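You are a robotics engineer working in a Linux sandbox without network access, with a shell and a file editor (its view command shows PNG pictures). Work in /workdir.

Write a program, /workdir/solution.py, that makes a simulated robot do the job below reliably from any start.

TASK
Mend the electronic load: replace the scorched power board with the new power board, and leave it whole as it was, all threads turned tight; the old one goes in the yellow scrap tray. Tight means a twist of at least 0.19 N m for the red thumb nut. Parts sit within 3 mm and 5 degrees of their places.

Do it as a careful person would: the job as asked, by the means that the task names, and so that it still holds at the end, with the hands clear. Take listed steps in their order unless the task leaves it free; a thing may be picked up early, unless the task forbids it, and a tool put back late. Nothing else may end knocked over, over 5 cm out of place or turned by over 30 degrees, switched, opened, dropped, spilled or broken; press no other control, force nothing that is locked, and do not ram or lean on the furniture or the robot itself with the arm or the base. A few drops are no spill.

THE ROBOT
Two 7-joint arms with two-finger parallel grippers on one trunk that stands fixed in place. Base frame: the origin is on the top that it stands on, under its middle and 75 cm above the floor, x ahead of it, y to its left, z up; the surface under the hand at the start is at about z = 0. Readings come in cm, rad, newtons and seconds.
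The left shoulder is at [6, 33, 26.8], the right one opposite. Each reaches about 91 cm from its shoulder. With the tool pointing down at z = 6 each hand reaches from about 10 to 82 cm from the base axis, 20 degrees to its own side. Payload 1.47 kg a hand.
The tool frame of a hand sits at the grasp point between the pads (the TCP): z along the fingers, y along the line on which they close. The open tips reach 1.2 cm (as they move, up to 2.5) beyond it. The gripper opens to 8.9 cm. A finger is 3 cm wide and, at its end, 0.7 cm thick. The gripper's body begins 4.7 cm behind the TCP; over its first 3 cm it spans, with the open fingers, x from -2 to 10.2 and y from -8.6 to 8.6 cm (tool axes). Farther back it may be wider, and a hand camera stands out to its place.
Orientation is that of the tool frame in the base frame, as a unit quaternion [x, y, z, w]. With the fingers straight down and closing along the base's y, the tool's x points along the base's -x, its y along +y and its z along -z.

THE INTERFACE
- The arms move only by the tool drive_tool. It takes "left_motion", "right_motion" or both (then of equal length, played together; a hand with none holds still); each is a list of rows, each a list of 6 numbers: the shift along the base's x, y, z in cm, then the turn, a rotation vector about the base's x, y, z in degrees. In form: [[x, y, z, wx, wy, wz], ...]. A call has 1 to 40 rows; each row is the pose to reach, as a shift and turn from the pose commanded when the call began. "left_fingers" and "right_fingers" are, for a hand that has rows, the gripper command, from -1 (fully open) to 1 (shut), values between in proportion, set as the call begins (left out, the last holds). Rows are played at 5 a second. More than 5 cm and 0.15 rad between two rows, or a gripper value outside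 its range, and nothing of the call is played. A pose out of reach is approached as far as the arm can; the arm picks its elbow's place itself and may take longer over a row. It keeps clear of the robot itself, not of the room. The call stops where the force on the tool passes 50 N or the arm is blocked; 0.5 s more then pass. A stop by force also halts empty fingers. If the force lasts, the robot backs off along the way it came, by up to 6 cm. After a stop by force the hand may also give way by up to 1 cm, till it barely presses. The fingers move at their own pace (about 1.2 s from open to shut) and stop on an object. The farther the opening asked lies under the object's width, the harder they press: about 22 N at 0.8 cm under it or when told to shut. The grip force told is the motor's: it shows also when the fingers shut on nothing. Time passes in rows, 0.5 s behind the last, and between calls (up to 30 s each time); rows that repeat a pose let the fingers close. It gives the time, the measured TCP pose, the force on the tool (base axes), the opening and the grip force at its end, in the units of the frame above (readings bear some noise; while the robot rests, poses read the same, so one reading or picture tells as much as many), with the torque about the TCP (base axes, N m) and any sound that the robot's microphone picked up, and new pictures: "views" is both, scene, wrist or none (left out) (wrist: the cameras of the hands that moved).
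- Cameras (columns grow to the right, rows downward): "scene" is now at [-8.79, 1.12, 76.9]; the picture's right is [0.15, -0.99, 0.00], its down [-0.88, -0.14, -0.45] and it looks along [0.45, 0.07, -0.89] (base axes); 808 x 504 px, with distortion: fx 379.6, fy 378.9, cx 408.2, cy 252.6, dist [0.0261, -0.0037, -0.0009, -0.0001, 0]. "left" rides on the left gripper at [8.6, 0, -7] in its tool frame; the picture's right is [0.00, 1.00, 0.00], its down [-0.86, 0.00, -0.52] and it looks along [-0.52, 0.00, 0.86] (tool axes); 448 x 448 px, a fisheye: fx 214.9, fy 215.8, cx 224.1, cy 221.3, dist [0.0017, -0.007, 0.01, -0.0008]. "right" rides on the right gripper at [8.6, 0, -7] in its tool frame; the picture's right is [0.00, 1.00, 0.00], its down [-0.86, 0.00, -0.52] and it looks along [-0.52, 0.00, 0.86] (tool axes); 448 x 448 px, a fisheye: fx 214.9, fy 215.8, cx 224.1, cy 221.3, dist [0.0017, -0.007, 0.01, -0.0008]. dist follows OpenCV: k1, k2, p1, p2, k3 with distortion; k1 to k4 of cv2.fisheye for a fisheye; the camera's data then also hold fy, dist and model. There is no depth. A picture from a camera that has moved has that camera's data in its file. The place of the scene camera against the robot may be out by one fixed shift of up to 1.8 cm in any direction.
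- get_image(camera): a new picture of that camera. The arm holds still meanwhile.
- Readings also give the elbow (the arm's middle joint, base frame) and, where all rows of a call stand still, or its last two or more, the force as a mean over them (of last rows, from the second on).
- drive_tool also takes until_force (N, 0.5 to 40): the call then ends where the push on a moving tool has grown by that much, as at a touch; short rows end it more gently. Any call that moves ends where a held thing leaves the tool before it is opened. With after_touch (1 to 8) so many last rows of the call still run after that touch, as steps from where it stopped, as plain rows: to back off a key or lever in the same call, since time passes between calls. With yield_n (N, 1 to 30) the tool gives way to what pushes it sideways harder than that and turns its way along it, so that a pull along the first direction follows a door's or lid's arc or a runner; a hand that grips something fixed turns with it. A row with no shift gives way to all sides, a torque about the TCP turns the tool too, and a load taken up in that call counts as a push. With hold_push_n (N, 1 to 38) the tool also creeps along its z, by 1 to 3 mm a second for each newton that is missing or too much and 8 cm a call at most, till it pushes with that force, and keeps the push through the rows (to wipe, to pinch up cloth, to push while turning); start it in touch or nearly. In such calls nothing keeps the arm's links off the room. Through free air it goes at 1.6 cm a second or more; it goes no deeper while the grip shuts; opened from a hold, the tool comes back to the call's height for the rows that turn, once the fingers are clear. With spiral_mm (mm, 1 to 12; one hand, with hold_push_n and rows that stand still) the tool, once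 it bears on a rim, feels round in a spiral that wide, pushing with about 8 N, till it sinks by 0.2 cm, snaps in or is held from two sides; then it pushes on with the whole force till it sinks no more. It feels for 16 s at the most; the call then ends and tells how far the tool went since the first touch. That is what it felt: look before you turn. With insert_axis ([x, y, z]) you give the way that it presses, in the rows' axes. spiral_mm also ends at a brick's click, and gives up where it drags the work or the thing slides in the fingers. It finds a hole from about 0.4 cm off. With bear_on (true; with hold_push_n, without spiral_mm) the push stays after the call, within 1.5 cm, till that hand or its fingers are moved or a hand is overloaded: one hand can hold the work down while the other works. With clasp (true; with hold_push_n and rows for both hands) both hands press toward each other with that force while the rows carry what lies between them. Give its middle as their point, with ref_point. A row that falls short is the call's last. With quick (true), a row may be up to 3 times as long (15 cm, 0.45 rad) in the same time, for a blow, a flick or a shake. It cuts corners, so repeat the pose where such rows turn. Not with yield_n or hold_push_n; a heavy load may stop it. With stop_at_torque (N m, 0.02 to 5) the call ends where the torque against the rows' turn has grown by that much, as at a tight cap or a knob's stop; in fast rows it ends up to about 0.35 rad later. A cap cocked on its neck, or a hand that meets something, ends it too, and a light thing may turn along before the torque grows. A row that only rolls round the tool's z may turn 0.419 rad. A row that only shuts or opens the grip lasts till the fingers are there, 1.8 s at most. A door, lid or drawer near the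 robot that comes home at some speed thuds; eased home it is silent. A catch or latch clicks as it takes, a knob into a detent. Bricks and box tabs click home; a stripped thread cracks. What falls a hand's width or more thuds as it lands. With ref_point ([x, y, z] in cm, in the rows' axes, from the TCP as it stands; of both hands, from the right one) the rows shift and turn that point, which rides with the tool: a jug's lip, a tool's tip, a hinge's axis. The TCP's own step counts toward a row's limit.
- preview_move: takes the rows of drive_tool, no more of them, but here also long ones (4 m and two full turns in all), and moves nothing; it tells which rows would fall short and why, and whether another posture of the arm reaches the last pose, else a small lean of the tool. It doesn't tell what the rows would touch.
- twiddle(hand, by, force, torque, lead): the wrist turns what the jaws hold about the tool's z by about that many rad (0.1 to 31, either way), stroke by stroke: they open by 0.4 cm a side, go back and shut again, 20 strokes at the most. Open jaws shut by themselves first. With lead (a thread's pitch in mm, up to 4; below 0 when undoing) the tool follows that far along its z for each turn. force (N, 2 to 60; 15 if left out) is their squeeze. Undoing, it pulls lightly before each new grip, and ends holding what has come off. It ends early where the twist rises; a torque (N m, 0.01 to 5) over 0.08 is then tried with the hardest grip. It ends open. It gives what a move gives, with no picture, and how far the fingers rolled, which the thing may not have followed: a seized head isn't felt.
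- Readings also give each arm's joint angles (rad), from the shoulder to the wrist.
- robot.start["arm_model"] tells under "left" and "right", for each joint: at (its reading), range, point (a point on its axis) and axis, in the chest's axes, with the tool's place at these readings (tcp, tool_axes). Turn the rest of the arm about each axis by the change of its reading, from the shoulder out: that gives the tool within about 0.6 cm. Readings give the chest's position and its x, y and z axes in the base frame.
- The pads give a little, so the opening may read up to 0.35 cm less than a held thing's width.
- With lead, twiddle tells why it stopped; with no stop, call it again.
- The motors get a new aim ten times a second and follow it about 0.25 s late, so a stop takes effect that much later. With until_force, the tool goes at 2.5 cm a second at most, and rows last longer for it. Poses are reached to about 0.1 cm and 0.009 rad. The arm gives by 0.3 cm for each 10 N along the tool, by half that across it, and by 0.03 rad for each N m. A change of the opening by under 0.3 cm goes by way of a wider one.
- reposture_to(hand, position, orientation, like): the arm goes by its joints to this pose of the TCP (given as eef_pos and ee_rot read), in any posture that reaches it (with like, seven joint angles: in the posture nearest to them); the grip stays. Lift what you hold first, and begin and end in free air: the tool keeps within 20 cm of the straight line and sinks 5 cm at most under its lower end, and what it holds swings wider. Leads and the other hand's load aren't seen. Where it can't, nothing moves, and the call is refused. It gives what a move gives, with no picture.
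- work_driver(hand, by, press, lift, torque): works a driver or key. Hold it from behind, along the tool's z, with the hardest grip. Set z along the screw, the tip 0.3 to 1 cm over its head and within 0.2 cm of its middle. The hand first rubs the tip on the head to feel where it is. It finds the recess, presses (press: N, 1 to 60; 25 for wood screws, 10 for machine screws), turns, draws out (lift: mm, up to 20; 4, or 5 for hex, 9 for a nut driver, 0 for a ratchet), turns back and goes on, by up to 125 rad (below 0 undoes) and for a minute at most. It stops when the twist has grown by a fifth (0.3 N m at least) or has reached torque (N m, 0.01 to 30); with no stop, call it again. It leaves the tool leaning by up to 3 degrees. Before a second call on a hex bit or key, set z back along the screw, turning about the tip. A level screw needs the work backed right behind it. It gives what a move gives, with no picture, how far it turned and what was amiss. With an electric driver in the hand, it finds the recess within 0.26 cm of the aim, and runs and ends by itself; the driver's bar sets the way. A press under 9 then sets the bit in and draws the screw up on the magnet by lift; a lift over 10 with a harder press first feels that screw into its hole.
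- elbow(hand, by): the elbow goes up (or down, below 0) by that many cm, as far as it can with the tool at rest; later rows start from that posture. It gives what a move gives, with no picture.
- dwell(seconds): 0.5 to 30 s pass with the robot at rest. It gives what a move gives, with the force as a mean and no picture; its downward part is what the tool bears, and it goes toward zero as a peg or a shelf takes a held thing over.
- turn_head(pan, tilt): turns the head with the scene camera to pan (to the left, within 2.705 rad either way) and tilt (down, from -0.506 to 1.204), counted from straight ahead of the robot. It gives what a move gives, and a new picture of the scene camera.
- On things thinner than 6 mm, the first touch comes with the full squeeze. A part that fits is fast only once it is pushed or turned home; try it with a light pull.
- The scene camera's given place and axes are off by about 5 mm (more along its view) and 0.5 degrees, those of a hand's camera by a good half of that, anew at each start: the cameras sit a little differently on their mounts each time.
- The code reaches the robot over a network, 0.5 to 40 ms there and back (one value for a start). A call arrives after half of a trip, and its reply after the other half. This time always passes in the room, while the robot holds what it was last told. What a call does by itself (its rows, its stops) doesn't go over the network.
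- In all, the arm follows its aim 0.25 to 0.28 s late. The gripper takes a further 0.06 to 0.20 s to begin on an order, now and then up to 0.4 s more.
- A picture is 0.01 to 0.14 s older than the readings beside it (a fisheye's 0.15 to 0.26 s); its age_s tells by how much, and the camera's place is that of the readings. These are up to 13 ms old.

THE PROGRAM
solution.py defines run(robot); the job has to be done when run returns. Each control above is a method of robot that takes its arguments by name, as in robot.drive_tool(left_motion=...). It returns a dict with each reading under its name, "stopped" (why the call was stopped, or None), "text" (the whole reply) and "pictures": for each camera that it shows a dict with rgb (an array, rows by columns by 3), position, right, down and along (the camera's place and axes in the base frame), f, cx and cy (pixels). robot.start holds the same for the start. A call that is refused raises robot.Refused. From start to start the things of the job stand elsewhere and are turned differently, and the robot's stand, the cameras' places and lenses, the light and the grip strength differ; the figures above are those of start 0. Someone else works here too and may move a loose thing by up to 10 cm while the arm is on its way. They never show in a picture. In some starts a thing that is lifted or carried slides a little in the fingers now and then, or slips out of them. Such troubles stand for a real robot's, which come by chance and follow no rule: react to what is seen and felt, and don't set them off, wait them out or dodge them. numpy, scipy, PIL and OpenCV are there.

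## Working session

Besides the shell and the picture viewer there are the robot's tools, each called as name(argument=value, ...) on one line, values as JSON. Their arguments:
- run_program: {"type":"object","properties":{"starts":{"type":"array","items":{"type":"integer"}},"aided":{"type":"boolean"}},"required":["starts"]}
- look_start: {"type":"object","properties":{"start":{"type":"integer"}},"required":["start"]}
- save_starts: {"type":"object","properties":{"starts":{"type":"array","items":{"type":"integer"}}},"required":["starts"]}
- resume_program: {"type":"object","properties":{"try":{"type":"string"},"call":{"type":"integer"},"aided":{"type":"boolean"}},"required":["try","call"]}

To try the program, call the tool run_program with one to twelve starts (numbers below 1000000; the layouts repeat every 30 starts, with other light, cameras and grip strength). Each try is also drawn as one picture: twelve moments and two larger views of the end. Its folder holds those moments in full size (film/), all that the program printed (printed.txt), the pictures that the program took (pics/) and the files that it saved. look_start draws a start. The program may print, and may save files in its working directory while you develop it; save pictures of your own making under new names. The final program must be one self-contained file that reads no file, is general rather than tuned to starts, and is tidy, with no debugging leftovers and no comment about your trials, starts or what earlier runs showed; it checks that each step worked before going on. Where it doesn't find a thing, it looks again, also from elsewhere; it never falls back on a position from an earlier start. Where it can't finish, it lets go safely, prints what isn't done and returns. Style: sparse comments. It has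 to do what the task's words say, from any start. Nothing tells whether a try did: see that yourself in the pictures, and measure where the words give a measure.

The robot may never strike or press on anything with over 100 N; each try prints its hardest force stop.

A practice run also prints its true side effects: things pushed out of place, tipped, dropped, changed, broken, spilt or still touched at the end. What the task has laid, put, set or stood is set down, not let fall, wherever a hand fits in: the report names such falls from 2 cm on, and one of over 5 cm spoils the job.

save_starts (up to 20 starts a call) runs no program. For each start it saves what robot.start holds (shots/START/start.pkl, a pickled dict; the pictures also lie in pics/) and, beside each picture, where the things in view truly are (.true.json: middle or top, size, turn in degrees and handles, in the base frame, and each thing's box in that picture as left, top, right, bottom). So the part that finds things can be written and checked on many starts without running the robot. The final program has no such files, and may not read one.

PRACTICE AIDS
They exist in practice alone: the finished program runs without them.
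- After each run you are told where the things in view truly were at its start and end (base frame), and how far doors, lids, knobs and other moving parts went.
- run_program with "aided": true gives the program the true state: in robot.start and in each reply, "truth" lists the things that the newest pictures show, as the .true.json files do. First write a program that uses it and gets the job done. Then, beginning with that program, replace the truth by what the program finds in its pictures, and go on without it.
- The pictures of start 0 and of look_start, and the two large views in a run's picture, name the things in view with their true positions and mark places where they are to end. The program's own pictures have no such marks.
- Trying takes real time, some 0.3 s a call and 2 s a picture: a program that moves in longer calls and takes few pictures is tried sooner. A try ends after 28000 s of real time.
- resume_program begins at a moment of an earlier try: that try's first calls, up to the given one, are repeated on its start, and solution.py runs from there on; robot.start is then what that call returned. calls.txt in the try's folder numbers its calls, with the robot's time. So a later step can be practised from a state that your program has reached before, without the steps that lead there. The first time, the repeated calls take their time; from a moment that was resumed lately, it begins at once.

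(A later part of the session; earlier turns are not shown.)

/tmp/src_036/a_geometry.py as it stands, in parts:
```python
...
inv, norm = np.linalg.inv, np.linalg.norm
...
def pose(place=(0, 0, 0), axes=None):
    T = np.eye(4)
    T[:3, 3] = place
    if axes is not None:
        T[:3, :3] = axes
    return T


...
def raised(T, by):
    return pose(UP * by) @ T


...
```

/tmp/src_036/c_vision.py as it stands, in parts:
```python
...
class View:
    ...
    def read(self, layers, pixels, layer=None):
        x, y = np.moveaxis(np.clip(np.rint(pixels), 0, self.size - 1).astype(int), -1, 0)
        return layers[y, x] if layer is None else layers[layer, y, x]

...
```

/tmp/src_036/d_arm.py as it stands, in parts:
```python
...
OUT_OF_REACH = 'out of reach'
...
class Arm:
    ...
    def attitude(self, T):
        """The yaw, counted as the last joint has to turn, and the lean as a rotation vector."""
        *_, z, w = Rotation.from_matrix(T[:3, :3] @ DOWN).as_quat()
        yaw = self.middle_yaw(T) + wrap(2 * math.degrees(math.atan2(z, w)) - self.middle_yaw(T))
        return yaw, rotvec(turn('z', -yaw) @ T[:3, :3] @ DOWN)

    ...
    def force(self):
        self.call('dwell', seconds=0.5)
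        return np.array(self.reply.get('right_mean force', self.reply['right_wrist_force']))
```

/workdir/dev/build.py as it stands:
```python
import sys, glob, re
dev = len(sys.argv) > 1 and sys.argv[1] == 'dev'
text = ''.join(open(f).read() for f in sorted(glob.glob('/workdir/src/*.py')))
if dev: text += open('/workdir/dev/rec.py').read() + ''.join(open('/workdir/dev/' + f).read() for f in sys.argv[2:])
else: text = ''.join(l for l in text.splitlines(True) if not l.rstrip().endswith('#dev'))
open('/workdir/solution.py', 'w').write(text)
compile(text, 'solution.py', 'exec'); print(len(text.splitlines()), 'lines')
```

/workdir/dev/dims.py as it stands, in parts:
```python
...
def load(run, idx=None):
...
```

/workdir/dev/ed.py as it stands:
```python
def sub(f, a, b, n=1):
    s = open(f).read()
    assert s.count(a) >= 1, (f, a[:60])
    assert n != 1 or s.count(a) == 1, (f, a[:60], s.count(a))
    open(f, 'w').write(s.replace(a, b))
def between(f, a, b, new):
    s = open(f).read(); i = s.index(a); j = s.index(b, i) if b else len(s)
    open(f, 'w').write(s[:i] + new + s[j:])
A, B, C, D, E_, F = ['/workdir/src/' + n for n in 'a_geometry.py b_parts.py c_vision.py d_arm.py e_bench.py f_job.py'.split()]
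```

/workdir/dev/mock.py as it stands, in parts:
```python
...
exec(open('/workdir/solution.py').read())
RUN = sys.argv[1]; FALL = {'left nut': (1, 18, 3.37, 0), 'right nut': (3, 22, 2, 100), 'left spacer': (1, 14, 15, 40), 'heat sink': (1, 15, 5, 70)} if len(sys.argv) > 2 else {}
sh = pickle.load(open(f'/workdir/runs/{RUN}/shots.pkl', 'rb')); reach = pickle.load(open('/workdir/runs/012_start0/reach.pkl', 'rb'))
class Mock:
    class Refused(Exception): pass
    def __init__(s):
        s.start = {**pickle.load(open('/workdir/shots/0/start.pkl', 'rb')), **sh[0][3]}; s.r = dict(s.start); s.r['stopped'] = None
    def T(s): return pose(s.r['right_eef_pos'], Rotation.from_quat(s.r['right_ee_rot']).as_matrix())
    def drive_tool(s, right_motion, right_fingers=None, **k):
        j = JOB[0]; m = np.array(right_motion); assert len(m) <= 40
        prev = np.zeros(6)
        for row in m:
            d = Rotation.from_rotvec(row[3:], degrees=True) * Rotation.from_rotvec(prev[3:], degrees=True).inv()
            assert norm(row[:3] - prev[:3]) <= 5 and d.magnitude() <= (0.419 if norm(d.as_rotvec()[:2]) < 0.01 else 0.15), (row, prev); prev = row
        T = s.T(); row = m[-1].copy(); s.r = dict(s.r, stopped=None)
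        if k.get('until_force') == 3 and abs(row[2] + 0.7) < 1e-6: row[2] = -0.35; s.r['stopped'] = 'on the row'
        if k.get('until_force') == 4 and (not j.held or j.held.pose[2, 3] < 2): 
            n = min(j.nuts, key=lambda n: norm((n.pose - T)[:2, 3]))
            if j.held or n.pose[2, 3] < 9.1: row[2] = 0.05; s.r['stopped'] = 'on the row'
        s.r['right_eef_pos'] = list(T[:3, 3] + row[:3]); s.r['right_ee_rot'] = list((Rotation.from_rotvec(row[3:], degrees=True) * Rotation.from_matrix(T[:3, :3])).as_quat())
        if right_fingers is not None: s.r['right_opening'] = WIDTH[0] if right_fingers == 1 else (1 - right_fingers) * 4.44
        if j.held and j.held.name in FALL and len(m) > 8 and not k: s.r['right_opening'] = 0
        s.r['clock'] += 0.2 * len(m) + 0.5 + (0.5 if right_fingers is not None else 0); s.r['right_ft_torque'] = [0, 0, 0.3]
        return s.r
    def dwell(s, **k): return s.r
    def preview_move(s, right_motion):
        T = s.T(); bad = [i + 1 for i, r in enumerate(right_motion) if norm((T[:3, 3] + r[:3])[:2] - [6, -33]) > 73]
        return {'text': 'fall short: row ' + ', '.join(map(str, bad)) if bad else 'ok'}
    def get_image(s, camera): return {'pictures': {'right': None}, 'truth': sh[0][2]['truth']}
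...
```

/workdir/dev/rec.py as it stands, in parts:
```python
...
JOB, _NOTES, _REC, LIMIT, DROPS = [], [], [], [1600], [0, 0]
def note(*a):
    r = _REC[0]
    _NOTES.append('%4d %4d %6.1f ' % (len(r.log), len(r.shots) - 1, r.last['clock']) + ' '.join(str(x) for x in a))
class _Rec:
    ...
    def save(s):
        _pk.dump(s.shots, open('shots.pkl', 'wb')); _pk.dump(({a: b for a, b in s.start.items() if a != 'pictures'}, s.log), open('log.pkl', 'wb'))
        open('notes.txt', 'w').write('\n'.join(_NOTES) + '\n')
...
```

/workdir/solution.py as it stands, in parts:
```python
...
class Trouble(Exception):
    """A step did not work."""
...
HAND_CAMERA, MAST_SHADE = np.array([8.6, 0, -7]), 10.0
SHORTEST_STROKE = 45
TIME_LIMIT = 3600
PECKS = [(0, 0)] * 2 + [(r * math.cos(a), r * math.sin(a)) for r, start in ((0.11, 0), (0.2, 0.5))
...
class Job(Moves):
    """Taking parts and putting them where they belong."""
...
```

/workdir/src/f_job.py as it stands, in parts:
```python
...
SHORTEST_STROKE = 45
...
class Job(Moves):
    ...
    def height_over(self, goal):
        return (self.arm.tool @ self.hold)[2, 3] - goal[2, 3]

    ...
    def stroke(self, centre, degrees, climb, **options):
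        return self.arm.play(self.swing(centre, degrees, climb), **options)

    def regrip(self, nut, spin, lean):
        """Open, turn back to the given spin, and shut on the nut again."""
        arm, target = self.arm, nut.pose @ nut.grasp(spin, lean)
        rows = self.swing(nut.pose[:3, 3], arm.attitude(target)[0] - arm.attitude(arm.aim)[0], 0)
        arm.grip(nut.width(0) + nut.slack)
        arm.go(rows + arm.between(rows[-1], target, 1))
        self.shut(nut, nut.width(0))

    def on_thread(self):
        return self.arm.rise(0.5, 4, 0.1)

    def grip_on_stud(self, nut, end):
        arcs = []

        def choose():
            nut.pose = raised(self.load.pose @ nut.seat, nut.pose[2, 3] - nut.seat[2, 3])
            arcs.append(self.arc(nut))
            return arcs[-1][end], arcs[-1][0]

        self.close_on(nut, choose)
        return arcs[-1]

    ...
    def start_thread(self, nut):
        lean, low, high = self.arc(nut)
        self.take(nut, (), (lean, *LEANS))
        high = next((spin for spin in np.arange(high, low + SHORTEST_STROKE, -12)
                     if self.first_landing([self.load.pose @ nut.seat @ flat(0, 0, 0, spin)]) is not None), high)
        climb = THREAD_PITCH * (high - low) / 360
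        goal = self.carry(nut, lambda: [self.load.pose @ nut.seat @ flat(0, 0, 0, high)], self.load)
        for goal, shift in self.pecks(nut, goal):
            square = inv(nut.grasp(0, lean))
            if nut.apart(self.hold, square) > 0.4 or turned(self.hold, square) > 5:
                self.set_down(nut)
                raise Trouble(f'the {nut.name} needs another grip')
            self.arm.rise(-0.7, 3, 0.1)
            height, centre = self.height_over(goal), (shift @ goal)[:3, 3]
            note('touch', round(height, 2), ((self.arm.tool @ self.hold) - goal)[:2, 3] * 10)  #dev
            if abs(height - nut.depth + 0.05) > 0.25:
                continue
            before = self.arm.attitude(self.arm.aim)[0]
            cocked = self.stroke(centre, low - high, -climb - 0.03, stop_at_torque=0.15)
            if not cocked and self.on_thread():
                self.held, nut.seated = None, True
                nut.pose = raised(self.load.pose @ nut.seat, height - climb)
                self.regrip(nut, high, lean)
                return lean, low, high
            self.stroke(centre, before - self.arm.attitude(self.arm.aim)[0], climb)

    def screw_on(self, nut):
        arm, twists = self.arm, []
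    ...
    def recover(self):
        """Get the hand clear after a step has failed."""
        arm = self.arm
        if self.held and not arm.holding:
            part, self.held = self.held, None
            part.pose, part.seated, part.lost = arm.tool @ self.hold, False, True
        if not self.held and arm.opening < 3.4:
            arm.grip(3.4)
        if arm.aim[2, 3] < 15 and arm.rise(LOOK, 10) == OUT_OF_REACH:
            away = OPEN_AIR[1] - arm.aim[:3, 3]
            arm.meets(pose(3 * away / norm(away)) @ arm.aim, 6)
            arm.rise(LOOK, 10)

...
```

```bash
cd /workdir; python3 - <<'EOF'
from PIL import Image
ims=[Image.open(f'runs/036_start427/pics/{n}_right.png') for n in (636,670,690,714)]
W=Image.new('RGB',(448*4,448))
for i,m in enumerate(ims): W.paste(m,(448*i,0))
W.save('/tmp/v427.png')
EOF
cat > /tmp/e3.py <<'EOF'
exec(open('dev/ed.py').read())
sub(F, '''    def grip_on_stud(self, nut, end):
''', '''    def caught(self, nut):
        """Whether the held nut has taken the thread, so that moving it would drag the load along."""
        seat = self.load.pose @ nut.seat
        return (norm((self.arm.tool @ self.hold - seat)[:2, 3]) < 1 and self.height_over(seat) < nut.depth + 1.5
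                and (self.arm.force()[2] < -4 or self.on_thread() not in (None, OUT_OF_REACH)))

    def leave_on_thread(self, nut, height):
        self.held, nut.seated = None, True
        nut.pose = raised(self.load.pose @ nut.seat, height)

    def grip_on_stud(self, nut, end):
''')
sub(F, '''            cocked = self.stroke(centre, low - high, -climb - 0.03, stop_at_torque=0.15)
            if not cocked and self.on_thread():
                self.held, nut.seated = None, True
                nut.pose = raised(self.load.pose @ nut.seat, height - climb)
                self.regrip(nut, high, lean)
                return lean, low, high
            self.stroke(centre, before - self.arm.attitude(self.arm.aim)[0], climb)
''', '''            cocked = self.stroke(centre, low - high, -climb - 0.03, stop_at_torque=0.15) not in (None, OUT_OF_REACH)
            if cocked or not self.on_thread():
                self.stroke(centre, before - self.arm.attitude(self.arm.aim)[0], climb)
                if not self.caught(nut):
                    continue
            self.leave_on_thread(nut, height - climb)
            self.regrip(nut, high, lean)
            return lean, low, high
''')
sub(F, '''            self.regrip(nut, high, lean)
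            if snug or nut.pose[2, 3] < nut.seat[2, 3] + 0.01:
''', '''            self.regrip(nut, high, lean)
            if snug == OUT_OF_REACH:
                low = min(low + 16, high - SHORTEST_STROKE)
            elif snug or nut.pose[2, 3] < nut.seat[2, 3] + 0.01:
''')
sub(F, '''        if not self.held and arm.opening < 3.4:
''', '''        if self.held in self.nuts and self.caught(self.held):
            self.leave_on_thread(self.held, self.held.depth - 0.1)
        if not self.held and arm.opening < 3.4:
''')
EOF
python3 /tmp/e3.py; sed -n '/def on_thread/,/def insist/p' src/f_job.py
```

```text
    def on_thread(self):
        return self.arm.rise(0.5, 4, 0.1)

    def caught(self, nut):
        """Whether the held nut has taken the thread, so that moving it would drag the load along."""
        seat = self.load.pose @ nut.seat
        return (norm((self.arm.tool @ self.hold - seat)[:2, 3]) < 1 and self.height_over(seat) < nut.depth + 1.5
                and (self.arm.force()[2] < -4 or self.on_thread() not in (None, OUT_OF_REACH)))

    def leave_on_thread(self, nut, height):
        self.held, nut.seated = None, True
        nut.pose = raised(self.load.pose @ nut.seat, height)

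    def grip_on_stud(self, nut, end):
        arcs = []

        def choose():
            nut.pose = raised(self.load.pose @ nut.seat, nut.pose[2, 3] - nut.seat[2, 3])
            arcs.append(self.arc(nut))
            return arcs[-1][end], arcs[-1][0]

        self.close_on(nut, choose)
        return arcs[-1]

    def unscrew(self, nut):
        lean, low, high = self.grip_on_stud(nut, 1)
        climb = THREAD_PITCH * (high - low) / 360
        for _ in range(math.ceil(1.6 * nut.depth / climb)):
            self.have(nut, low, lean)
            self.held = self.arm.holding = None
            if self.stroke(nut.pose[:3, 3], high - low, climb):
                raise Trouble(f'the {nut.name} does not turn')
            nut.pose = raised(nut.pose, climb)
            if not self.on_thread():
                self.held, self.arm.holding = nut, self.width
                note('free', nut.pose[2, 3])  #dev
                return
            self.regrip(nut, low, lean)
        raise Trouble(f'the {nut.name} does not come off')

    def start_thread(self, nut):
        lean, low, high = self.arc(nut)
        self.take(nut, (), (lean, *LEANS))
        high = next((spin for spin in np.arange(high, low + SHORTEST_STROKE, -12)
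                     if self.first_landing([self.load.pose @ nut.seat @ flat(0, 0, 0, spin)]) is not None), high)
        climb = THREAD_PITCH * (high - low) / 360
        goal = self.carry(nut, lambda: [self.load.pose @ nut.seat @ flat(0, 0, 0, high)], self.load)
        for goal, shift in self.pecks(nut, goal):
            square = inv(nut.grasp(0, lean))
            if nut.apart(self.hold, square) > 0.4 or turned(self.hold, square) > 5:
                self.set_down(nut)
                raise Trouble(f'the {nut.name} needs another grip')
            self.arm.rise(-0.7, 3, 0.1)
            height, centre = self.height_over(goal), (shift @ goal)[:3, 3]
            note('touch', round(height, 2), ((self.arm.tool @ self.hold) - goal)[:2, 3] * 10)  #dev
            if abs(height - nut.depth + 0.05) > 0.25:
                continue
            before = self.arm.attitude(self.arm.aim)[0]
            cocked = self.stroke(centre, low - high, -climb - 0.03, stop_at_torque=0.15) not in (None, OUT_OF_REACH)
            if cocked or not self.on_thread():
                self.stroke(centre, before - self.arm.attitude(self.arm.aim)[0], climb)
                if not self.caught(nut):
                    continue
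            self.leave_on_thread(nut, height - climb)
            self.regrip(nut, high, lean)
            return lean, low, high

    def screw_on(self, nut):
        arm, twists = self.arm, []
        lean, low, high = self.grip_on_stud(nut, 2) if nut.seated else self.start_thread(nut)
        for _ in range(math.ceil(1.5 * nut.depth / THREAD_PITCH * 360 / (high - low)) + 3):
            before = arm.attitude(arm.aim)[0]
            snug = self.stroke(nut.pose[:3, 3], low - high, THREAD_PITCH * (low - high) / 360, stop_at_torque=0.12)
            climb = THREAD_PITCH * (arm.attitude(arm.aim)[0] - before) / 360
            nut.pose = raised(nut.pose, max(climb, nut.seat[2, 3] - nut.pose[2, 3]))
            note('stroke', round(nut.pose[2, 3], 3), snug and snug[:70], arm.reply['right_wrist_force'], arm.reply['right_ft_torque'])  #dev
            self.regrip(nut, high, lean)
            if snug == OUT_OF_REACH:
                low = min(low + 16, high - SHORTEST_STROKE)
            elif snug or nut.pose[2, 3] < nut.seat[2, 3] + 0.01:
                if self.tighten(nut, twists):
                    self.held, self.width = nut, nut.width(0)
                    self.let_go(self.load.pose @ nut.seat)
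                    return self.confirm(nut)
                if len(twists) > 5 * TIGHTENING_STEPS:
                    break
                self.regrip(nut, high, lean)
        raise Trouble(f'the {nut.name} does not get tight')

    def tighten(self, nut, twists):
        """Turn on in small steps and add the twists to the list; tells whether they show a tight nut.

        Where the pads slip over the knurls before the full twist is there, the peaks have to be high enough.
        """
        for _ in range(TIGHTENING_STEPS):
            self.stroke(nut.pose[:3, 3], -4, 0)
            twists.append(self.arm.reply['right_ft_torque'][2])
            if sum(twists[-3:]) / 3 >= TIGHT:
                note('twists', np.array(twists), self.arm.reply['right_grip_force'])  #dev
                return True
        note('twists', np.array(twists), self.arm.reply['right_grip_force'])  #dev
        return len(twists) >= 3 * TIGHTENING_STEPS and np.mean(sorted(twists)[-8:]) > TIGHT_ENOUGH

    def recover(self):
        """Get the hand clear after a step has failed."""
        arm = self.arm
        if self.held and not arm.holding:
            part, self.held = self.held, None
            part.pose, part.seated, part.lost = arm.tool @ self.hold, False, True
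        if self.held in self.nuts and self.caught(self.held):
            self.leave_on_thread(self.held, self.held.depth - 0.1)
        if not self.held and arm.opening < 3.4:
            arm.grip(3.4)
        if arm.aim[2, 3] < 15 and arm.rise(LOOK, 10) == OUT_OF_REACH:
            away = OPEN_AIR[1] - arm.aim[:3, 3]
            arm.meets(pose(3 * away / norm(away)) @ arm.aim, 6)
            arm.rise(LOOK, 10)

    def insist(self, step, part):
```

View /tmp/v427.png

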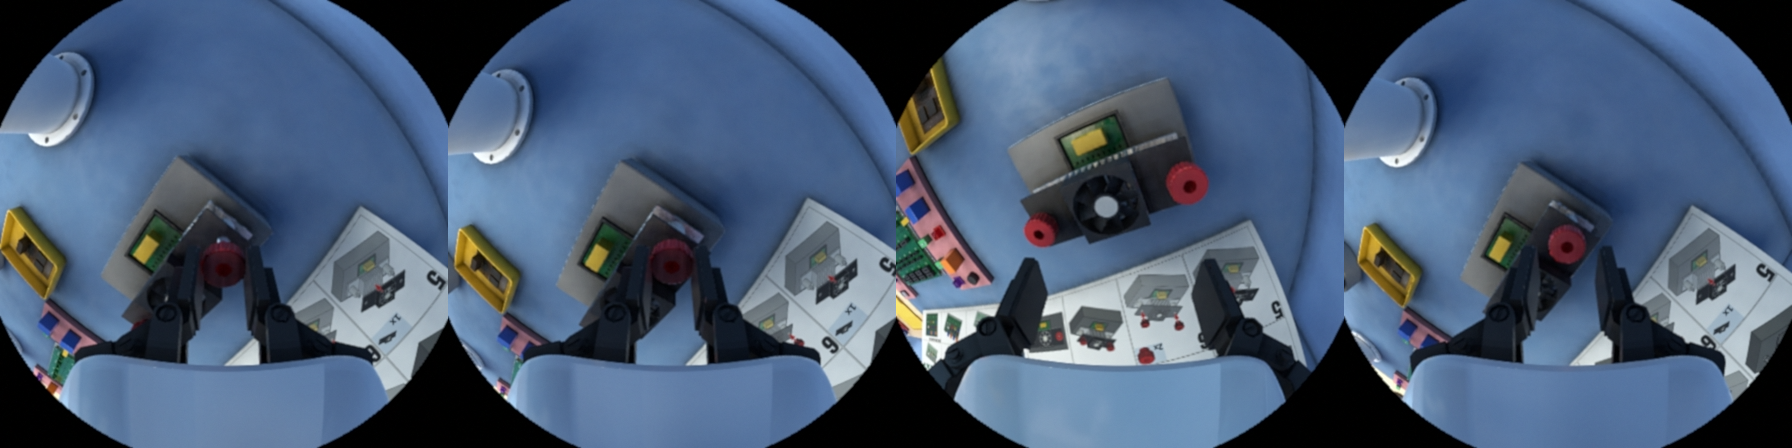

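```bash
cd /workdir; cat > /tmp/e4.py <<'EOF'
exec(open('dev/ed.py').read())
sub(F, "self.arm.force()[2] < -4 or", "self.arm.force()[2] < -2.5 or")
sub(F, '''            cocked = self.stroke(centre, low - high, -climb - 0.03, stop_at_torque=0.15) not in (None, OUT_OF_REACH)
            if cocked or not self.on_thread():
''', '''            stopped = self.stroke(centre, low - high, -climb - 0.03, stop_at_torque=0.15)
            cocked = stopped not in (None, OUT_OF_REACH)
            if cocked or not self.on_thread():
''')
sub(F, '''            self.regrip(nut, high, lean)
            return lean, low, high
''', '''            self.regrip(nut, high, lean)
            return lean, low + STROKE_CUT * (stopped == OUT_OF_REACH), high
''')
sub(F, "low = min(low + 16, high - SHORTEST_STROKE)", "low = min(low + STROKE_CUT, high - SHORTEST_STROKE)")
sub(F, "SHORTEST_STROKE = 45\n", "SHORTEST_STROKE, STROKE_CUT = 45, 16\n")
EOF
python3 /tmp/e4.py; python3 dev/build.py dev; timeout 300 python3 dev/mock.py 016_start47 fall 2>&1 | tail -3
# exercise the new branches in the kinematic mock
python3 - <<'EOF'
s = open('dev/mock.py').read()
open('/tmp/mock2.py', 'w').write(s.replace("class Mock:", '''_stroke, _regrip, N = Job.stroke, Job.regrip, [0]
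def stroke(j, centre, degrees, climb, **o):
    r = _stroke(j, centre, degrees, climb, **o)
    if o.get('stop_at_torque') == 0.15:
        N[0] += 1
        if N[0] == 1: raise Trouble('test: caught nut')
        return 'torque' if sys.argv[-1] == 'cocked' else OUT_OF_REACH
    if o.get('stop_at_torque') == 0.12 and N[0] == 2: N[0] += 1; return OUT_OF_REACH
    return r
Job.stroke = stroke
class Mock:''').replace("if len(sys.argv) > 2 else {}", "if False else {}"))
EOF
timeout 200 python3 /tmp/mock2.py 015_start31 2>&1 | tail -4; timeout 200 python3 /tmp/mock2.py 015_start31 cocked 2>&1 | tail -4
python3 dev/build.py; awk 'length>120{print FILENAME": "FNR": "length}' solution.py; grep -c "note(\|JOB\|#dev" solution.py; cp solution.py /tmp/solution_037.py; rm -rf /tmp/src_037; cp -r src /tmp/src_037; md5sum solution.py
```

```text
1857 lines
heat sink: it slipped out of the fingers
The load is mended.
016_start47 clock 1023 calls 726 cpu 8
right nut: test: caught nut
The load is mended.
015_start31 clock 769 calls 518 cpu 6
right nut: test: caught nut
The load is mended.
015_start31 clock 759 calls 514 cpu 6
1765 lines
0
5c5045cd61b16b6b4308cccaaaa99298  solution.py
```

run_program(starts=[427,457,435,421,422,423,424,425,426,428,429,467])

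```text
start 427: the program ran to its end; ended at 1111 s after 696 calls; force stops 0; side effects: none; picture: runs/037_start427/film.png
truly, at the start (base frame, cm): new power board middle [18.3, 29.5, 0.9], turned 71.0 degrees; heat sink middle [32.4, 29.0, 6.5], turned -90.0 degrees; cooling fan middle [32.4, 29.0, 9.0], turned -90.0 degrees; white spacer middle [32.4, 23.4, 6.9], turned -90.0 degrees; red thumb nut middle [32.4, 34.6, 9.4], turned -90.0 degrees; red thumb nut middle [32.4, 23.4, 9.4], turned -90.0 degrees; scorched power board middle [31.0, 29.0, 5.5], turned -90.0 degrees; scrap top [12.7, 11.0, 0.4], turned -94.0 degrees; orange cube relay middle [35.5, 1.1, 2.9], turned -90.0 degrees; round buzzer middle [40.5, 1.1, 1.9], turned -90.0 degrees; electronic load middle [31.0, 29.0, 4.6], turned -90.0 degrees; purple driver module middle [40.5, -4.1, 2.1], turned -90.0 degrees; electronic load leaflet middle [57.0, 26.3, 13.3], turned -83.0 degrees; three-way terminal middle [35.5, -4.1, 2.1], turned -90.0 degrees; red driver module middle [30.5, 1.1, 2.1], turned -90.0 degrees; blue cube relay middle [25.5, 1.1, 2.9], turned -90.0 degrees
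truly, at the end (base frame, cm): new power board middle [30.9, 28.9, 5.5], turned -91.0 degrees; heat sink middle [32.3, 28.8, 6.5], turned -92.0 degrees; cooling fan middle [32.3, 28.9, 9.0], turned -92.0 degrees; white spacer middle [32.2, 23.3, 6.9], turned -70.0 degrees; red thumb nut middle [32.4, 34.5, 9.4], turned 15.0 degrees; red thumb nut middle [32.2, 23.3, 9.4], turned -150.0 degrees; scorched power board middle [13.4, 10.8, 1.3], turned -94.0 degrees; scrap top [12.7, 11.0, 0.4], turned -94.0 degrees; four-way terminal middle [30.5, -4.1, 2.1], turned -90.0 degrees; yellow flat fuse middle [25.5, -4.1, 2.1], turned -90.0 degrees; three-way terminal middle [35.5, -4.1, 2.1], turned -90.0 degrees; blue cube relay middle [25.5, 1.1, 2.9], turned -90.0 degrees; orange cube relay middle [35.5, 1.1, 2.9], turned -90.0 degrees; red driver module middle [30.5, 1.1, 2.1], turned -90.0 degrees; foam pad middle [30.5, -1.5, 0.8], turned -90.0 degrees; two-way terminal middle [20.5, -4.1, 2.1], turned -90.0 degrees
new board: the new board needs another grip
The load is mended.

start 457: the program ran to its end; ended at 1120 s after 691 calls; force stops 0; side effects: none; picture: runs/037_start457/film.png
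truly, at the start (base frame, cm): new power board middle [18.3, 29.5, 0.9], turned 71.0 degrees; heat sink middle [32.4, 29.0, 6.5], turned -90.0 degrees; cooling fan middle [32.4, 29.0, 9.0], turned -90.0 degrees; white spacer middle [32.4, 23.4, 6.9], turned -90.0 degrees; red thumb nut middle [32.4, 34.6, 9.4], turned -90.0 degrees; red thumb nut middle [32.4, 23.4, 9.4], turned -90.0 degrees; scorched power board middle [31.0, 29.0, 5.5], turned -90.0 degrees; scrap top [12.7, 11.0, 0.4], turned -94.0 degrees; orange cube relay middle [35.5, 1.1, 2.9], turned -90.0 degrees; round buzzer middle [40.5, 1.1, 1.9], turned -90.0 degrees; red driver module middle [30.5, 1.1, 2.1], turned -90.0 degrees; purple driver module middle [40.5, -4.1, 2.1], turned -90.0 degrees; three-way terminal middle [35.5, -4.1, 2.1], turned -90.0 degrees; blue cube relay middle [25.5, 1.1, 2.9], turned -90.0 degrees; four-way terminal middle [30.5, -4.1, 2.1], turned -90.0 degrees; foam pad middle [30.5, -1.5, 0.8], turned -90.0 degrees
truly, at the end (base frame, cm): new power board middle [31.1, 29.0, 5.5], turned -90.0 degrees; heat sink middle [32.5, 29.1, 6.5], turned -90.0 degrees; cooling fan middle [32.5, 29.1, 9.0], turned -90.0 degrees; white spacer middle [32.5, 23.5, 6.9], turned -69.0 degrees; red thumb nut middle [32.4, 34.6, 9.4], turned -13.0 degrees; red thumb nut middle [32.4, 23.4, 9.4], turned -90.0 degrees; scorched power board middle [13.5, 10.7, 1.3], turned -95.0 degrees; scrap top [12.7, 11.0, 0.4], turned -94.0 degrees; four-way terminal middle [30.5, -4.1, 2.1], turned -90.0 degrees; yellow flat fuse middle [25.5, -4.1, 2.1], turned -90.0 degrees; three-way terminal middle [35.5, -4.1, 2.1], turned -90.0 degrees; blue cube relay middle [25.5, 1.1, 2.9], turned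 -90.0 degrees; orange cube relay middle [35.5, 1.1, 2.9], turned -90.0 degrees; red driver module middle [30.5, 1.1, 2.1], turned -90.0 degrees; foam pad middle [30.5, -1.5, 0.8], turned -90.0 degrees; two-way terminal middle [20.5, -4.1, 2.1], turned -90.0 degrees
new board: the new board needs another grip
The load is mended.

start 435: the program ran to its end; ended at 1004 s after 619 calls; force stops 0; side effects: none; picture: runs/037_start435/film.png
truly, at the start (base frame, cm): new power board middle [9.0, 17.2, 0.9], turned 150.0 degrees; heat sink middle [32.4, 29.0, 6.5], turned -90.0 degrees; cooling fan middle [32.4, 29.0, 9.0], turned -90.0 degrees; white spacer middle [32.4, 34.6, 6.9], turned -90.0 degrees; white spacer middle [32.4, 23.4, 6.9], turned -90.0 degrees; red thumb nut middle [32.4, 34.6, 9.4], turned -90.0 degrees; red thumb nut middle [32.4, 23.4, 9.4], turned -90.0 degrees; scorched power board middle [31.0, 29.0, 5.5], turned -90.0 degrees; scrap top [38.0, 14.0, 0.4], turned -90.0 degrees; orange cube relay middle [35.5, 1.1, 2.9], turned -90.0 degrees; round buzzer middle [40.5, 1.1, 1.9], turned -90.0 degrees; electronic load leaflet middle [56.2, 26.6, 13.3], turned -88.0 degrees; purple driver module middle [40.5, -4.1, 2.1], turned -90.0 degrees; red driver module middle [30.5, 1.1, 2.1], turned -90.0 degrees; three-way terminal middle [35.5, -4.1, 2.1], turned -90.0 degrees; electronic load middle [31.0, 29.0, 4.6], turned -90.0 degrees
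truly, at the end (base frame, cm): new power board middle [31.0, 29.0, 5.5], turned -90.0 degrees; heat sink middle [32.3, 29.0, 6.5], turned -90.0 degrees; cooling fan middle [32.4, 28.9, 9.0], turned -91.0 degrees; white spacer middle [32.4, 34.6, 6.9], turned -70.0 degrees; white spacer middle [32.4, 23.3, 6.9], turned -65.0 degrees; red thumb nut middle [32.4, 34.5, 9.4], turned -33.0 degrees; red thumb nut middle [32.4, 23.3, 9.4], turned 158.0 degrees; scorched power board middle [38.7, 13.8, 1.3], turned -90.0 degrees; scrap top [38.0, 14.0, 0.4], turned -90.0 degrees; four-way terminal middle [30.5, -4.1, 2.1], turned -90.0 degrees; yellow flat fuse middle [25.5, -4.1, 2.1], turned -90.0 degrees; three-way terminal middle [35.5, -4.1, 2.1], turned -90.0 degrees; blue cube relay middle [25.5, 1.1, 2.9], turned -90.0 degrees; orange cube relay middle [35.5, 1.1, 2.9], turned -90.0 degrees; red driver module middle [30.5, 1.1, 2.1], turned -90.0 degrees; foam pad middle [30.5, -1.5, 0.8], turned -90.0 degrees
The load is mended.

start 421: the program ran to its end; ended at 883 s after 628 calls; force stops 0; side effects: none; picture: runs/037_start421/film.png
truly, at the start (base frame, cm): new power board middle [20.8, 24.5, 0.9], turned 56.0 degrees; heat sink middle [37.4, 19.0, 6.5], turned -90.0 degrees; cooling fan middle [37.4, 19.0, 9.0], turned -90.0 degrees; white spacer middle [37.4, 24.6, 6.9], turned -90.0 degrees; white spacer middle [37.4, 13.4, 6.9], turned -90.0 degrees; red thumb nut middle [37.4, 24.6, 9.4], turned -90.0 degrees; red thumb nut middle [37.4, 13.4, 9.4], turned -90.0 degrees; scorched power board middle [36.0, 19.0, 5.5], turned -90.0 degrees; scrap top [43.0, 4.0, 0.4], turned -90.0 degrees; orange cube relay middle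 [40.5, -8.9, 2.9], turned -90.0 degrees; round buzzer middle [45.5, -8.9, 1.9], turned -90.0 degrees; yellow scrap tray middle [43.0, 4.0, 1.4], turned -90.0 degrees; electronic load leaflet middle [63.6, 15.1, 13.3], turned -84.0 degrees; red driver module middle [35.5, -8.9, 2.1], turned -90.0 degrees; purple driver module middle [45.5, -14.1, 2.1], turned -90.0 degrees; three-way terminal middle [40.5, -14.1, 2.1], turned -90.0 degrees
truly, at the end (base frame, cm): new power board middle [36.1, 18.8, 5.5], turned -91.0 degrees; heat sink middle [37.5, 18.9, 6.5], turned -92.0 degrees; cooling fan middle [37.5, 18.8, 9.0], turned -92.0 degrees; white spacer middle [37.6, 24.5, 6.9], turned -51.0 degrees; white spacer middle [37.4, 13.2, 6.9], turned -92.0 degrees; red thumb nut middle [37.6, 24.4, 9.4], turned 170.0 degrees; red thumb nut middle [37.4, 13.2, 9.4], turned 153.0 degrees; scorched power board middle [44.0, 3.9, 1.3], turned -90.0 degrees; scrap top [43.0, 4.0, 0.4], turned -90.0 degrees; blue cube relay middle [30.5, -8.9, 2.9], turned -90.0 degrees; blue cube relay middle [25.5, -8.9, 2.9], turned -90.0 degrees; yellow flat fuse middle [30.5, -14.1, 2.1], turned -90.0 degrees; red driver module middle [35.5, -8.9, 2.1], turned -90.0 degrees; two-way terminal middle [25.5, -14.1, 2.1], turned -90.0 degrees; four-way terminal middle [35.5, -14.1, 2.1], turned -90.0 degrees; orange cube relay middle [40.5, -8.9, 2.9], turned -90.0 degrees
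The load is mended.

start 422: the program ran to its end; ended at 821 s after 567 calls; force stops 0; side effects: none; picture: runs/037_start422/film.png
truly, at the start (base frame, cm): new power board middle [20.6, 12.1, 0.9], turned 164.0 degrees; heat sink middle [37.4, 19.0, 6.5], turned -90.0 degrees; cooling fan middle [37.4, 19.0, 9.0], turned -90.0 degrees; white spacer middle [37.4, 24.6, 6.9], turned -90.0 degrees; white spacer middle [37.4, 13.4, 6.9], turned -90.0 degrees; red thumb nut middle [37.4, 24.6, 9.4], turned -90.0 degrees; red thumb nut middle [37.4, 13.4, 9.4], turned -90.0 degrees; scorched power board middle [36.0, 19.0, 5.5], turned -90.0 degrees; scrap top [43.0, 4.0, 0.4], turned -90.0 degrees; orange cube relay middle [40.5, -8.9, 2.9], turned -90.0 degrees; red driver module middle [35.5, -8.9, 2.1], turned -90.0 degrees; blue cube relay middle [30.5, -8.9, 2.9], turned -90.0 degrees; round buzzer middle [45.5, -8.9, 1.9], turned -90.0 degrees; three-way terminal middle [40.5, -14.1, 2.1], turned -90.0 degrees; four-way terminal middle [35.5, -14.1, 2.1], turned -90.0 degrees; yellow scrap tray middle [43.0, 4.0, 1.4], turned -90.0 degrees
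truly, at the end (base frame, cm): new power board middle [36.0, 18.9, 5.5], turned -90.0 degrees; heat sink middle [37.4, 18.9, 6.5], turned -91.0 degrees; cooling fan middle [37.4, 18.9, 9.0], turned -91.0 degrees; white spacer middle [37.4, 24.5, 6.9], turned 89.0 degrees; white spacer middle [37.4, 13.2, 6.9], turned -51.0 degrees; red thumb nut middle [37.4, 24.5, 9.4], turned 157.0 degrees; red thumb nut middle [37.4, 13.3, 9.4], turned 177.0 degrees; scorched power board middle [44.1, 3.9, 1.3], turned -90.0 degrees; scrap top [43.0, 4.0, 0.4], turned -90.0 degrees; blue cube relay middle [30.5, -8.9, 2.9], turned -90.0 degrees; blue cube relay middle [25.5, -8.9, 2.9], turned -90.0 degrees; yellow flat fuse middle [30.5, -14.1, 2.1], turned -90.0 degrees; red driver module middle [35.5, -8.9, 2.1], turned -90.0 degrees; two-way terminal middle [25.5, -14.1, 2.1], turned -90.0 degrees; four-way terminal middle [35.5, -14.1, 2.1], turned -90.0 degrees; orange cube relay middle [40.5, -8.9, 2.9], turned -90.0 degrees
heat sink: it slipped out of the fingers
The load is mended.

start 423: the program ran to its end; ended at 827 s after 579 calls; force stops 0; side effects: none; picture: runs/037_start423/film.png
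truly, at the start (base frame, cm): new power board middle [30.1, 0.7, 0.9], turned 139.0 degrees; heat sink middle [37.4, 19.0, 6.5], turned -90.0 degrees; cooling fan middle [37.4, 19.0, 9.0], turned -90.0 degrees; red thumb nut middle [37.4, 24.6, 9.4], turned -90.0 degrees; red thumb nut middle [37.4, 13.4, 9.4], turned -90.0 degrees; scorched power board middle [36.0, 19.0, 5.5], turned -90.0 degrees; scrap top [22.9, 16.3, 0.4], turned -169.0 degrees; orange cube relay middle [40.5, -8.9, 2.9], turned -90.0 degrees; red driver module middle [35.5, -8.9, 2.1], turned -90.0 degrees; blue cube relay middle [30.5, -8.9, 2.9], turned -90.0 degrees; round buzzer middle [45.5, -8.9, 1.9], turned -90.0 degrees; electronic load middle [36.0, 19.0, 4.6], turned -90.0 degrees; blue cube relay middle [25.5, -8.9, 2.9], turned -90.0 degrees; three-way terminal middle [40.5, -14.1, 2.1], turned -90.0 degrees; four-way terminal middle [35.5, -14.1, 2.1], turned -90.0 degrees; foam pad middle [35.5, -11.5, 0.8], turned -90.0 degrees
truly, at the end (base frame, cm): new power board middle [36.1, 19.0, 5.5], turned -91.0 degrees; heat sink middle [37.5, 18.9, 6.5], turned -91.0 degrees; cooling fan middle [37.5, 19.0, 9.0], turned -91.0 degrees; white spacer middle [37.5, 13.4, 6.9], turned 34.0 degrees; red thumb nut middle [37.5, 24.6, 9.4], turned 161.0 degrees; red thumb nut middle [37.4, 13.4, 9.4], turned 156.0 degrees; scorched power board middle [23.2, 15.1, 1.3], turned -158.0 degrees; scrap top [22.9, 16.3, 0.4], turned -169.0 degrees; blue cube relay middle [30.5, -8.9, 2.9], turned -90.0 degrees; blue cube relay middle [25.5, -8.9, 2.9], turned -90.0 degrees; yellow flat fuse middle [30.5, -14.1, 2.1], turned -90.0 degrees; red driver module middle [35.5, -8.9, 2.1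], turned -90.0 degrees; two-way terminal middle [25.5, -14.1, 2.1], turned -90.0 degrees; four-way terminal middle [35.5, -14.1, 2.1], turned -90.0 degrees; orange cube relay middle [40.5, -8.9, 2.9], turned -90.0 degrees; foam pad middle [35.5, -11.5, 0.8], turned -90.0 degrees
fan: it slipped out of the fingers
The load is mended.

start 424: the program ran to its end; ended at 808 s after 554 calls; force stops 0; side effects: none; picture: runs/037_start424/film.png
truly, at the start (base frame, cm): new power board middle [23.9, 27.0, 0.9], turned -78.0 degrees; heat sink middle [37.4, 19.0, 6.5], turned -90.0 degrees; cooling fan middle [37.4, 19.0, 9.0], turned -90.0 degrees; white spacer middle [37.4, 13.4, 6.9], turned -90.0 degrees; red thumb nut middle [37.4, 24.6, 9.4], turned -90.0 degrees; red thumb nut middle [37.4, 13.4, 9.4], turned -90.0 degrees; scorched power board middle [36.0, 19.0, 5.5], turned -90.0 degrees; scrap top [36.2, 0.0, 0.4], turned 95.0 degrees; orange cube relay middle [40.5, -8.9, 2.9], turned -90.0 degrees; round buzzer middle [45.5, -8.9, 1.9], turned -90.0 degrees; purple driver module middle [45.5, -14.1, 2.1], turned -90.0 degrees; red driver module middle [35.5, -8.9, 2.1], turned -90.0 degrees; three-way terminal middle [40.5, -14.1, 2.1], turned -90.0 degrees; yellow scrap tray middle [36.2, 0.0, 1.4], turned 95.0 degrees; blue cube relay middle [30.5, -8.9, 2.9], turned -90.0 degrees; four-way terminal middle [35.5, -14.1, 2.1], turned -90.0 degrees
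truly, at the end (base frame, cm): new power board middle [36.0, 19.0, 5.5], turned -90.0 degrees; heat sink middle [37.4, 19.1, 6.5], turned -90.0 degrees; cooling fan middle [37.5, 19.0, 9.0], turned -90.0 degrees; white spacer middle [37.4, 13.4, 6.9], turned -50.0 degrees; red thumb nut middle [37.4, 24.6, 9.4], turned 146.0 degrees; red thumb nut middle [37.4, 13.4, 9.4], turned 103.0 degrees; scorched power board middle [37.0, 0.1, 1.3], turned -85.0 degrees; scrap top [36.2, 0.0, 0.4], turned 95.0 degrees; blue cube relay middle [30.5, -8.9, 2.9], turned -90.0 degrees; blue cube relay middle [25.5, -8.9, 2.9], turned -90.0 degrees; yellow flat fuse middle [30.5, -14.1, 2.1], turned -90.0 degrees; red driver module middle [35.5, -8.9, 2.1], turned -90.0 degrees; two-way terminal middle [25.5, -14.1, 2.1], turned -90.0 degrees; four-way terminal middle [35.5, -14.1, 2.1], turned -90.0 degrees; orange cube relay middle [40.5, -8.9, 2.9], turned -90.0 degrees; foam pad middle [35.5, -11.5, 0.8], turned -90.0 degrees
fan: it slipped out of the fingers
The load is mended.

start 425: the program ran to its end; ended at 836 s after 569 calls; force stops 0; side effects: none; picture: runs/037_start425/film.png
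truly, at the start (base frame, cm): new power board middle [19.3, 23.8, 0.9], turned 121.0 degrees; heat sink middle [37.4, 19.0, 6.5], turned -90.0 degrees; cooling fan middle [37.4, 19.0, 9.0], turned -90.0 degrees; white spacer middle [37.4, 13.4, 6.9], turned -90.0 degrees; red thumb nut middle [37.4, 24.6, 9.4], turned -90.0 degrees; red thumb nut middle [37.4, 13.4, 9.4], turned -90.0 degrees; scorched power board middle [36.0, 19.0, 5.5], turned -90.0 degrees; scrap top [43.0, 4.0, 0.4], turned -90.0 degrees; orange cube relay middle [40.5, -8.9, 2.9], turned -90.0 degrees; round buzzer middle [45.5, -8.9, 1.9], turned -90.0 degrees; yellow scrap tray middle [43.0, 4.0, 1.4], turned -90.0 degrees; red driver module middle [35.5, -8.9, 2.1], turned -90.0 degrees; purple driver module middle [45.5, -14.1, 2.1], turned -90.0 degrees; three-way terminal middle [40.5, -14.1, 2.1], turned -90.0 degrees; blue cube relay middle [30.5, -8.9, 2.9], turned -90.0 degrees; four-way terminal middle [35.5, -14.1, 2.1], turned -90.0 degrees
truly, at the end (base frame, cm): new power board middle [36.0, 18.9, 5.5], turned -90.0 degrees; heat sink middle [37.4, 18.9, 6.5], turned -90.0 degrees; cooling fan middle [37.4, 18.8, 9.0], turned -91.0 degrees; white spacer middle [37.3, 13.3, 6.9], turned -50.0 degrees; red thumb nut middle [37.4, 24.5, 9.4], turned 168.0 degrees; red thumb nut middle [37.3, 13.3, 9.4], turned 156.0 degrees; scorched power board middle [44.0, 4.0, 1.3], turned -90.0 degrees; scrap top [43.0, 4.0, 0.4], turned -90.0 degrees; blue cube relay middle [30.5, -8.9, 2.9], turned -90.0 degrees; blue cube relay middle [25.5, -8.9, 2.9], turned -90.0 degrees; yellow flat fuse middle [30.5, -14.1, 2.1], turned -90.0 degrees; red driver module middle [35.5, -8.9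, 2.1], turned -90.0 degrees; two-way terminal middle [25.5, -14.1, 2.1], turned -90.0 degrees; four-way terminal middle [35.5, -14.1, 2.1], turned -90.0 degrees; orange cube relay middle [40.5, -8.9, 2.9], turned -90.0 degrees; foam pad middle [35.5, -11.5, 0.8], turned -90.0 degrees
scorched board: it slipped out of the fingers
The load is mended.

start 426: the program ran to its end; ended at 812 s after 589 calls; force stops 0; side effects: none; picture: runs/037_start426/film.png
truly, at the start (base frame, cm): new power board middle [16.3, 8.9, 0.9], turned -55.0 degrees; heat sink middle [37.4, 19.0, 6.5], turned -90.0 degrees; cooling fan middle [37.4, 19.0, 9.0], turned -90.0 degrees; white spacer middle [37.4, 13.4, 6.9], turned -90.0 degrees; red thumb nut middle [37.4, 24.6, 9.4], turned -90.0 degrees; red thumb nut middle [37.4, 13.4, 9.4], turned -90.0 degrees; scorched power board middle [36.0, 19.0, 5.5], turned -90.0 degrees; scrap top [43.0, 4.0, 0.4], turned -90.0 degrees; orange cube relay middle [40.5, -8.9, 2.9], turned -90.0 degrees; round buzzer middle [45.5, -8.9, 1.9], turned -90.0 degrees; electronic load middle [36.0, 19.0, 4.6], turned -90.0 degrees; yellow scrap tray middle [43.0, 4.0, 1.4], turned -90.0 degrees; purple driver module middle [45.5, -14.1, 2.1], turned -90.0 degrees; red driver module middle [35.5, -8.9, 2.1], turned -90.0 degrees; electronic load leaflet middle [61.4, 15.5, 13.3], turned -88.0 degrees; three-way terminal middle [40.5, -14.1, 2.1], turned -90.0 degrees
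truly, at the end (base frame, cm): new power board middle [36.0, 19.0, 5.5], turned -91.0 degrees; heat sink middle [37.4, 18.9, 6.5], turned -90.0 degrees; cooling fan middle [37.5, 19.0, 9.0], turned -90.0 degrees; white spacer middle [37.4, 13.4, 6.9], turned -50.0 degrees; red thumb nut middle [37.4, 24.6, 9.4], turned 165.0 degrees; red thumb nut middle [37.4, 13.4, 9.4], turned 132.0 degrees; scorched power board middle [44.1, 4.0, 1.3], turned -90.0 degrees; scrap top [43.0, 4.0, 0.4], turned -90.0 degrees; blue cube relay middle [30.5, -8.9, 2.9], turned -90.0 degrees; blue cube relay middle [25.5, -8.9, 2.9], turned -90.0 degrees; yellow flat fuse middle [30.5, -14.1, 2.1], turned -90.0 degrees; red driver module middle [35.5, -8.9, 2.1], turned -90.0 degrees; two-way terminal middle [25.5, -14.1, 2.1], turned -90.0 degrees; four-way terminal middle [35.5, -14.1, 2.1], turned -90.0 degrees; orange cube relay middle [40.5, -8.9, 2.9], turned -90.0 degrees; foam pad middle [35.5, -11.5, 0.8], turned -90.0 degrees
The load is mended.

start 428: the program ran to its end; ended at 820 s after 615 calls; force stops 0; side effects: none; picture: runs/037_start428/film.png
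truly, at the start (base frame, cm): new power board middle [22.1, 29.4, 0.9], turned -75.0 degrees; heat sink middle [37.4, 19.0, 6.5], turned -90.0 degrees; cooling fan middle [37.4, 19.0, 9.0], turned -90.0 degrees; white spacer middle [37.4, 24.6, 6.9], turned -90.0 degrees; white spacer middle [37.4, 13.4, 6.9], turned -90.0 degrees; red thumb nut middle [37.4, 24.6, 9.4], turned -90.0 degrees; red thumb nut middle [37.4, 13.4, 9.4], turned -90.0 degrees; scorched power board middle [36.0, 19.0, 5.5], turned -90.0 degrees; scrap top [38.2, 1.5, 0.4], turned 176.0 degrees; round buzzer middle [45.5, -8.9, 1.9], turned -90.0 degrees; orange cube relay middle [40.5, -8.9, 2.9], turned -90.0 degrees; electronic load leaflet middle [62.6, 18.8, 13.3], turned -91.0 degrees; purple driver module middle [45.5, -14.1, 2.1], turned -90.0 degrees; yellow scrap tray middle [38.2, 1.5, 1.4], turned 176.0 degrees; three-way terminal middle [40.5, -14.1, 2.1], turned -90.0 degrees; red driver module middle [35.5, -8.9, 2.1], turned -90.0 degrees
truly, at the end (base frame, cm): new power board middle [35.9, 18.9, 5.5], turned -90.0 degrees; heat sink middle [37.4, 19.1, 6.5], turned -90.0 degrees; cooling fan middle [37.3, 18.9, 9.0], turned -91.0 degrees; white spacer middle [37.3, 24.5, 6.9], turned -68.0 degrees; white spacer middle [37.3, 13.4, 6.9], turned -67.0 degrees; red thumb nut middle [37.3, 24.6, 9.4], turned 127.0 degrees; red thumb nut middle [37.3, 13.4, 9.4], turned 155.0 degrees; scorched power board middle [38.3, 2.4, 1.3], turned -15.0 degrees; scrap top [38.2, 1.5, 0.4], turned 176.0 degrees; blue cube relay middle [30.5, -8.9, 2.9], turned -90.0 degrees; blue cube relay middle [25.5, -8.9, 2.9], turned -90.0 degrees; yellow flat fuse middle [30.5, -14.1,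 2.1], turned -90.0 degrees; red driver module middle [35.5, -8.9, 2.1], turned -90.0 degrees; two-way terminal middle [25.5, -14.1, 2.1], turned -90.0 degrees; four-way terminal middle [35.5, -14.1, 2.1], turned -90.0 degrees; orange cube relay middle [40.5, -8.9, 2.9], turned -90.0 degrees
The load is mended.

start 429: the program ran to its end; ended at 818 s after 568 calls; force stops 0; side effects: none; picture: runs/037_start429/film.png
truly, at the start (base frame, cm): new power board middle [25.1, 5.0, 0.9], turned 69.0 degrees; heat sink middle [37.4, 19.0, 6.5], turned -90.0 degrees; cooling fan middle [37.4, 19.0, 9.0], turned -90.0 degrees; white spacer middle [37.4, 24.6, 6.9], turned -90.0 degrees; white spacer middle [37.4, 13.4, 6.9], turned -90.0 degrees; red thumb nut middle [37.4, 24.6, 9.4], turned -90.0 degrees; red thumb nut middle [37.4, 13.4, 9.4], turned -90.0 degrees; scorched power board middle [36.0, 19.0, 5.5], turned -90.0 degrees; scrap top [43.0, 4.0, 0.4], turned -90.0 degrees; orange cube relay middle [40.5, -8.9, 2.9], turned -90.0 degrees; red driver module middle [35.5, -8.9, 2.1], turned -90.0 degrees; blue cube relay middle [30.5, -8.9, 2.9], turned -90.0 degrees; round buzzer middle [45.5, -8.9, 1.9], turned -90.0 degrees; electronic load leaflet middle [62.5, 24.7, 13.3], turned -85.0 degrees; three-way terminal middle [40.5, -14.1, 2.1], turned -90.0 degrees; four-way terminal middle [35.5, -14.1, 2.1], turned -90.0 degrees
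truly, at the end (base frame, cm): new power board middle [36.0, 19.0, 5.5], turned -90.0 degrees; heat sink middle [37.3, 18.9, 6.5], turned -90.0 degrees; cooling fan middle [37.3, 18.9, 9.0], turned -91.0 degrees; white spacer middle [37.3, 24.5, 6.9], turned -111.0 degrees; white spacer middle [37.3, 13.4, 6.9], turned 68.0 degrees; red thumb nut middle [37.4, 24.6, 9.4], turned 162.0 degrees; red thumb nut middle [37.4, 13.4, 9.4], turned -98.0 degrees; scorched power board middle [44.2, 4.0, 1.3], turned -90.0 degrees; scrap top [43.0, 4.0, 0.4], turned -90.0 degrees; blue cube relay middle [30.5, -8.9, 2.9], turned -90.0 degrees; blue cube relay middle [25.5, -8.9, 2.9], turned -90.0 degrees; yellow flat fuse middle [30.5, -14.1, 2.1], turned -90.0 degrees; red driver module middle [35.5, -8.9, 2.1], turned -90.0 degrees; two-way terminal middle [25.5, -14.1, 2.1], turned -90.0 degrees; four-way terminal middle [35.5, -14.1, 2.1], turned -90.0 degrees; orange cube relay middle [40.5, -8.9, 2.9], turned -90.0 degrees
left spacer: it slipped out of the fingers
The load is mended.

start 467: the program ran to its end; ended at 849 s after 635 calls; force stops 0; side effects: none; picture: runs/037_start467/film.png
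truly, at the start (base frame, cm): new power board middle [3.3, 17.0, 0.9], turned -131.0 degrees; heat sink middle [27.4, 19.0, 6.5], turned -90.0 degrees; cooling fan middle [27.4, 19.0, 9.0], turned -90.0 degrees; red thumb nut middle [27.4, 24.6, 9.4], turned -90.0 degrees; red thumb nut middle [27.4, 13.4, 9.4], turned -90.0 degrees; scorched power board middle [26.0, 19.0, 5.5], turned -90.0 degrees; scrap top [33.0, 4.0, 0.4], turned -90.0 degrees; yellow scrap tray middle [33.0, 4.0, 1.4], turned -90.0 degrees; electronic load leaflet middle [57.8, 16.2, 13.3], turned -91.0 degrees; round buzzer middle [35.5, -8.9, 1.9], turned -90.0 degrees; orange cube relay middle [30.5, -8.9, 2.9], turned -90.0 degrees; electronic load middle [26.0, 19.0, 4.6], turned -90.0 degrees; red driver module middle [25.5, -8.9, 2.1], turned -90.0 degrees; purple driver module middle [35.5, -14.1, 2.1], turned -90.0 degrees; three-way terminal middle [30.5, -14.1, 2.1], turned -90.0 degrees; blue cube relay middle [20.5, -8.9, 2.9], turned -90.0 degrees
truly, at the end (base frame, cm): new power board middle [25.9, 18.9, 5.5], turned -90.0 degrees; heat sink middle [27.3, 19.1, 6.5], turned -90.0 degrees; cooling fan middle [27.3, 18.9, 9.0], turned -91.0 degrees; white spacer middle [27.3, 13.5, 6.9], turned -51.0 degrees; red thumb nut middle [27.3, 24.6, 9.4], turned -156.0 degrees; red thumb nut middle [27.4, 13.4, 9.4], turned -80.0 degrees; scorched power board middle [34.0, 3.9, 1.3], turned -90.0 degrees; scrap top [33.0, 4.0, 0.4], turned -90.0 degrees; orange cube relay middle [30.5, -8.9, 2.9], turned -90.0 degrees; red driver module middle [25.5, -8.9, 2.1], turned -90.0 degrees; round buzzer middle [35.5, -8.9, 1.9], turned -90.0 degrees; three-way terminal middle [30.5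, -14.1, 2.1], turned -90.0 degrees; blue cube relay middle [20.5, -8.9, 2.9], turned -90.0 degrees; four-way terminal middle [25.5, -14.1, 2.1], turned -90.0 degrees; purple driver module middle [35.5, -14.1, 2.1], turned -90.0 degrees; foam pad middle [25.5, -11.5, 0.8], turned -90.0 degrees
The load is mended.
```

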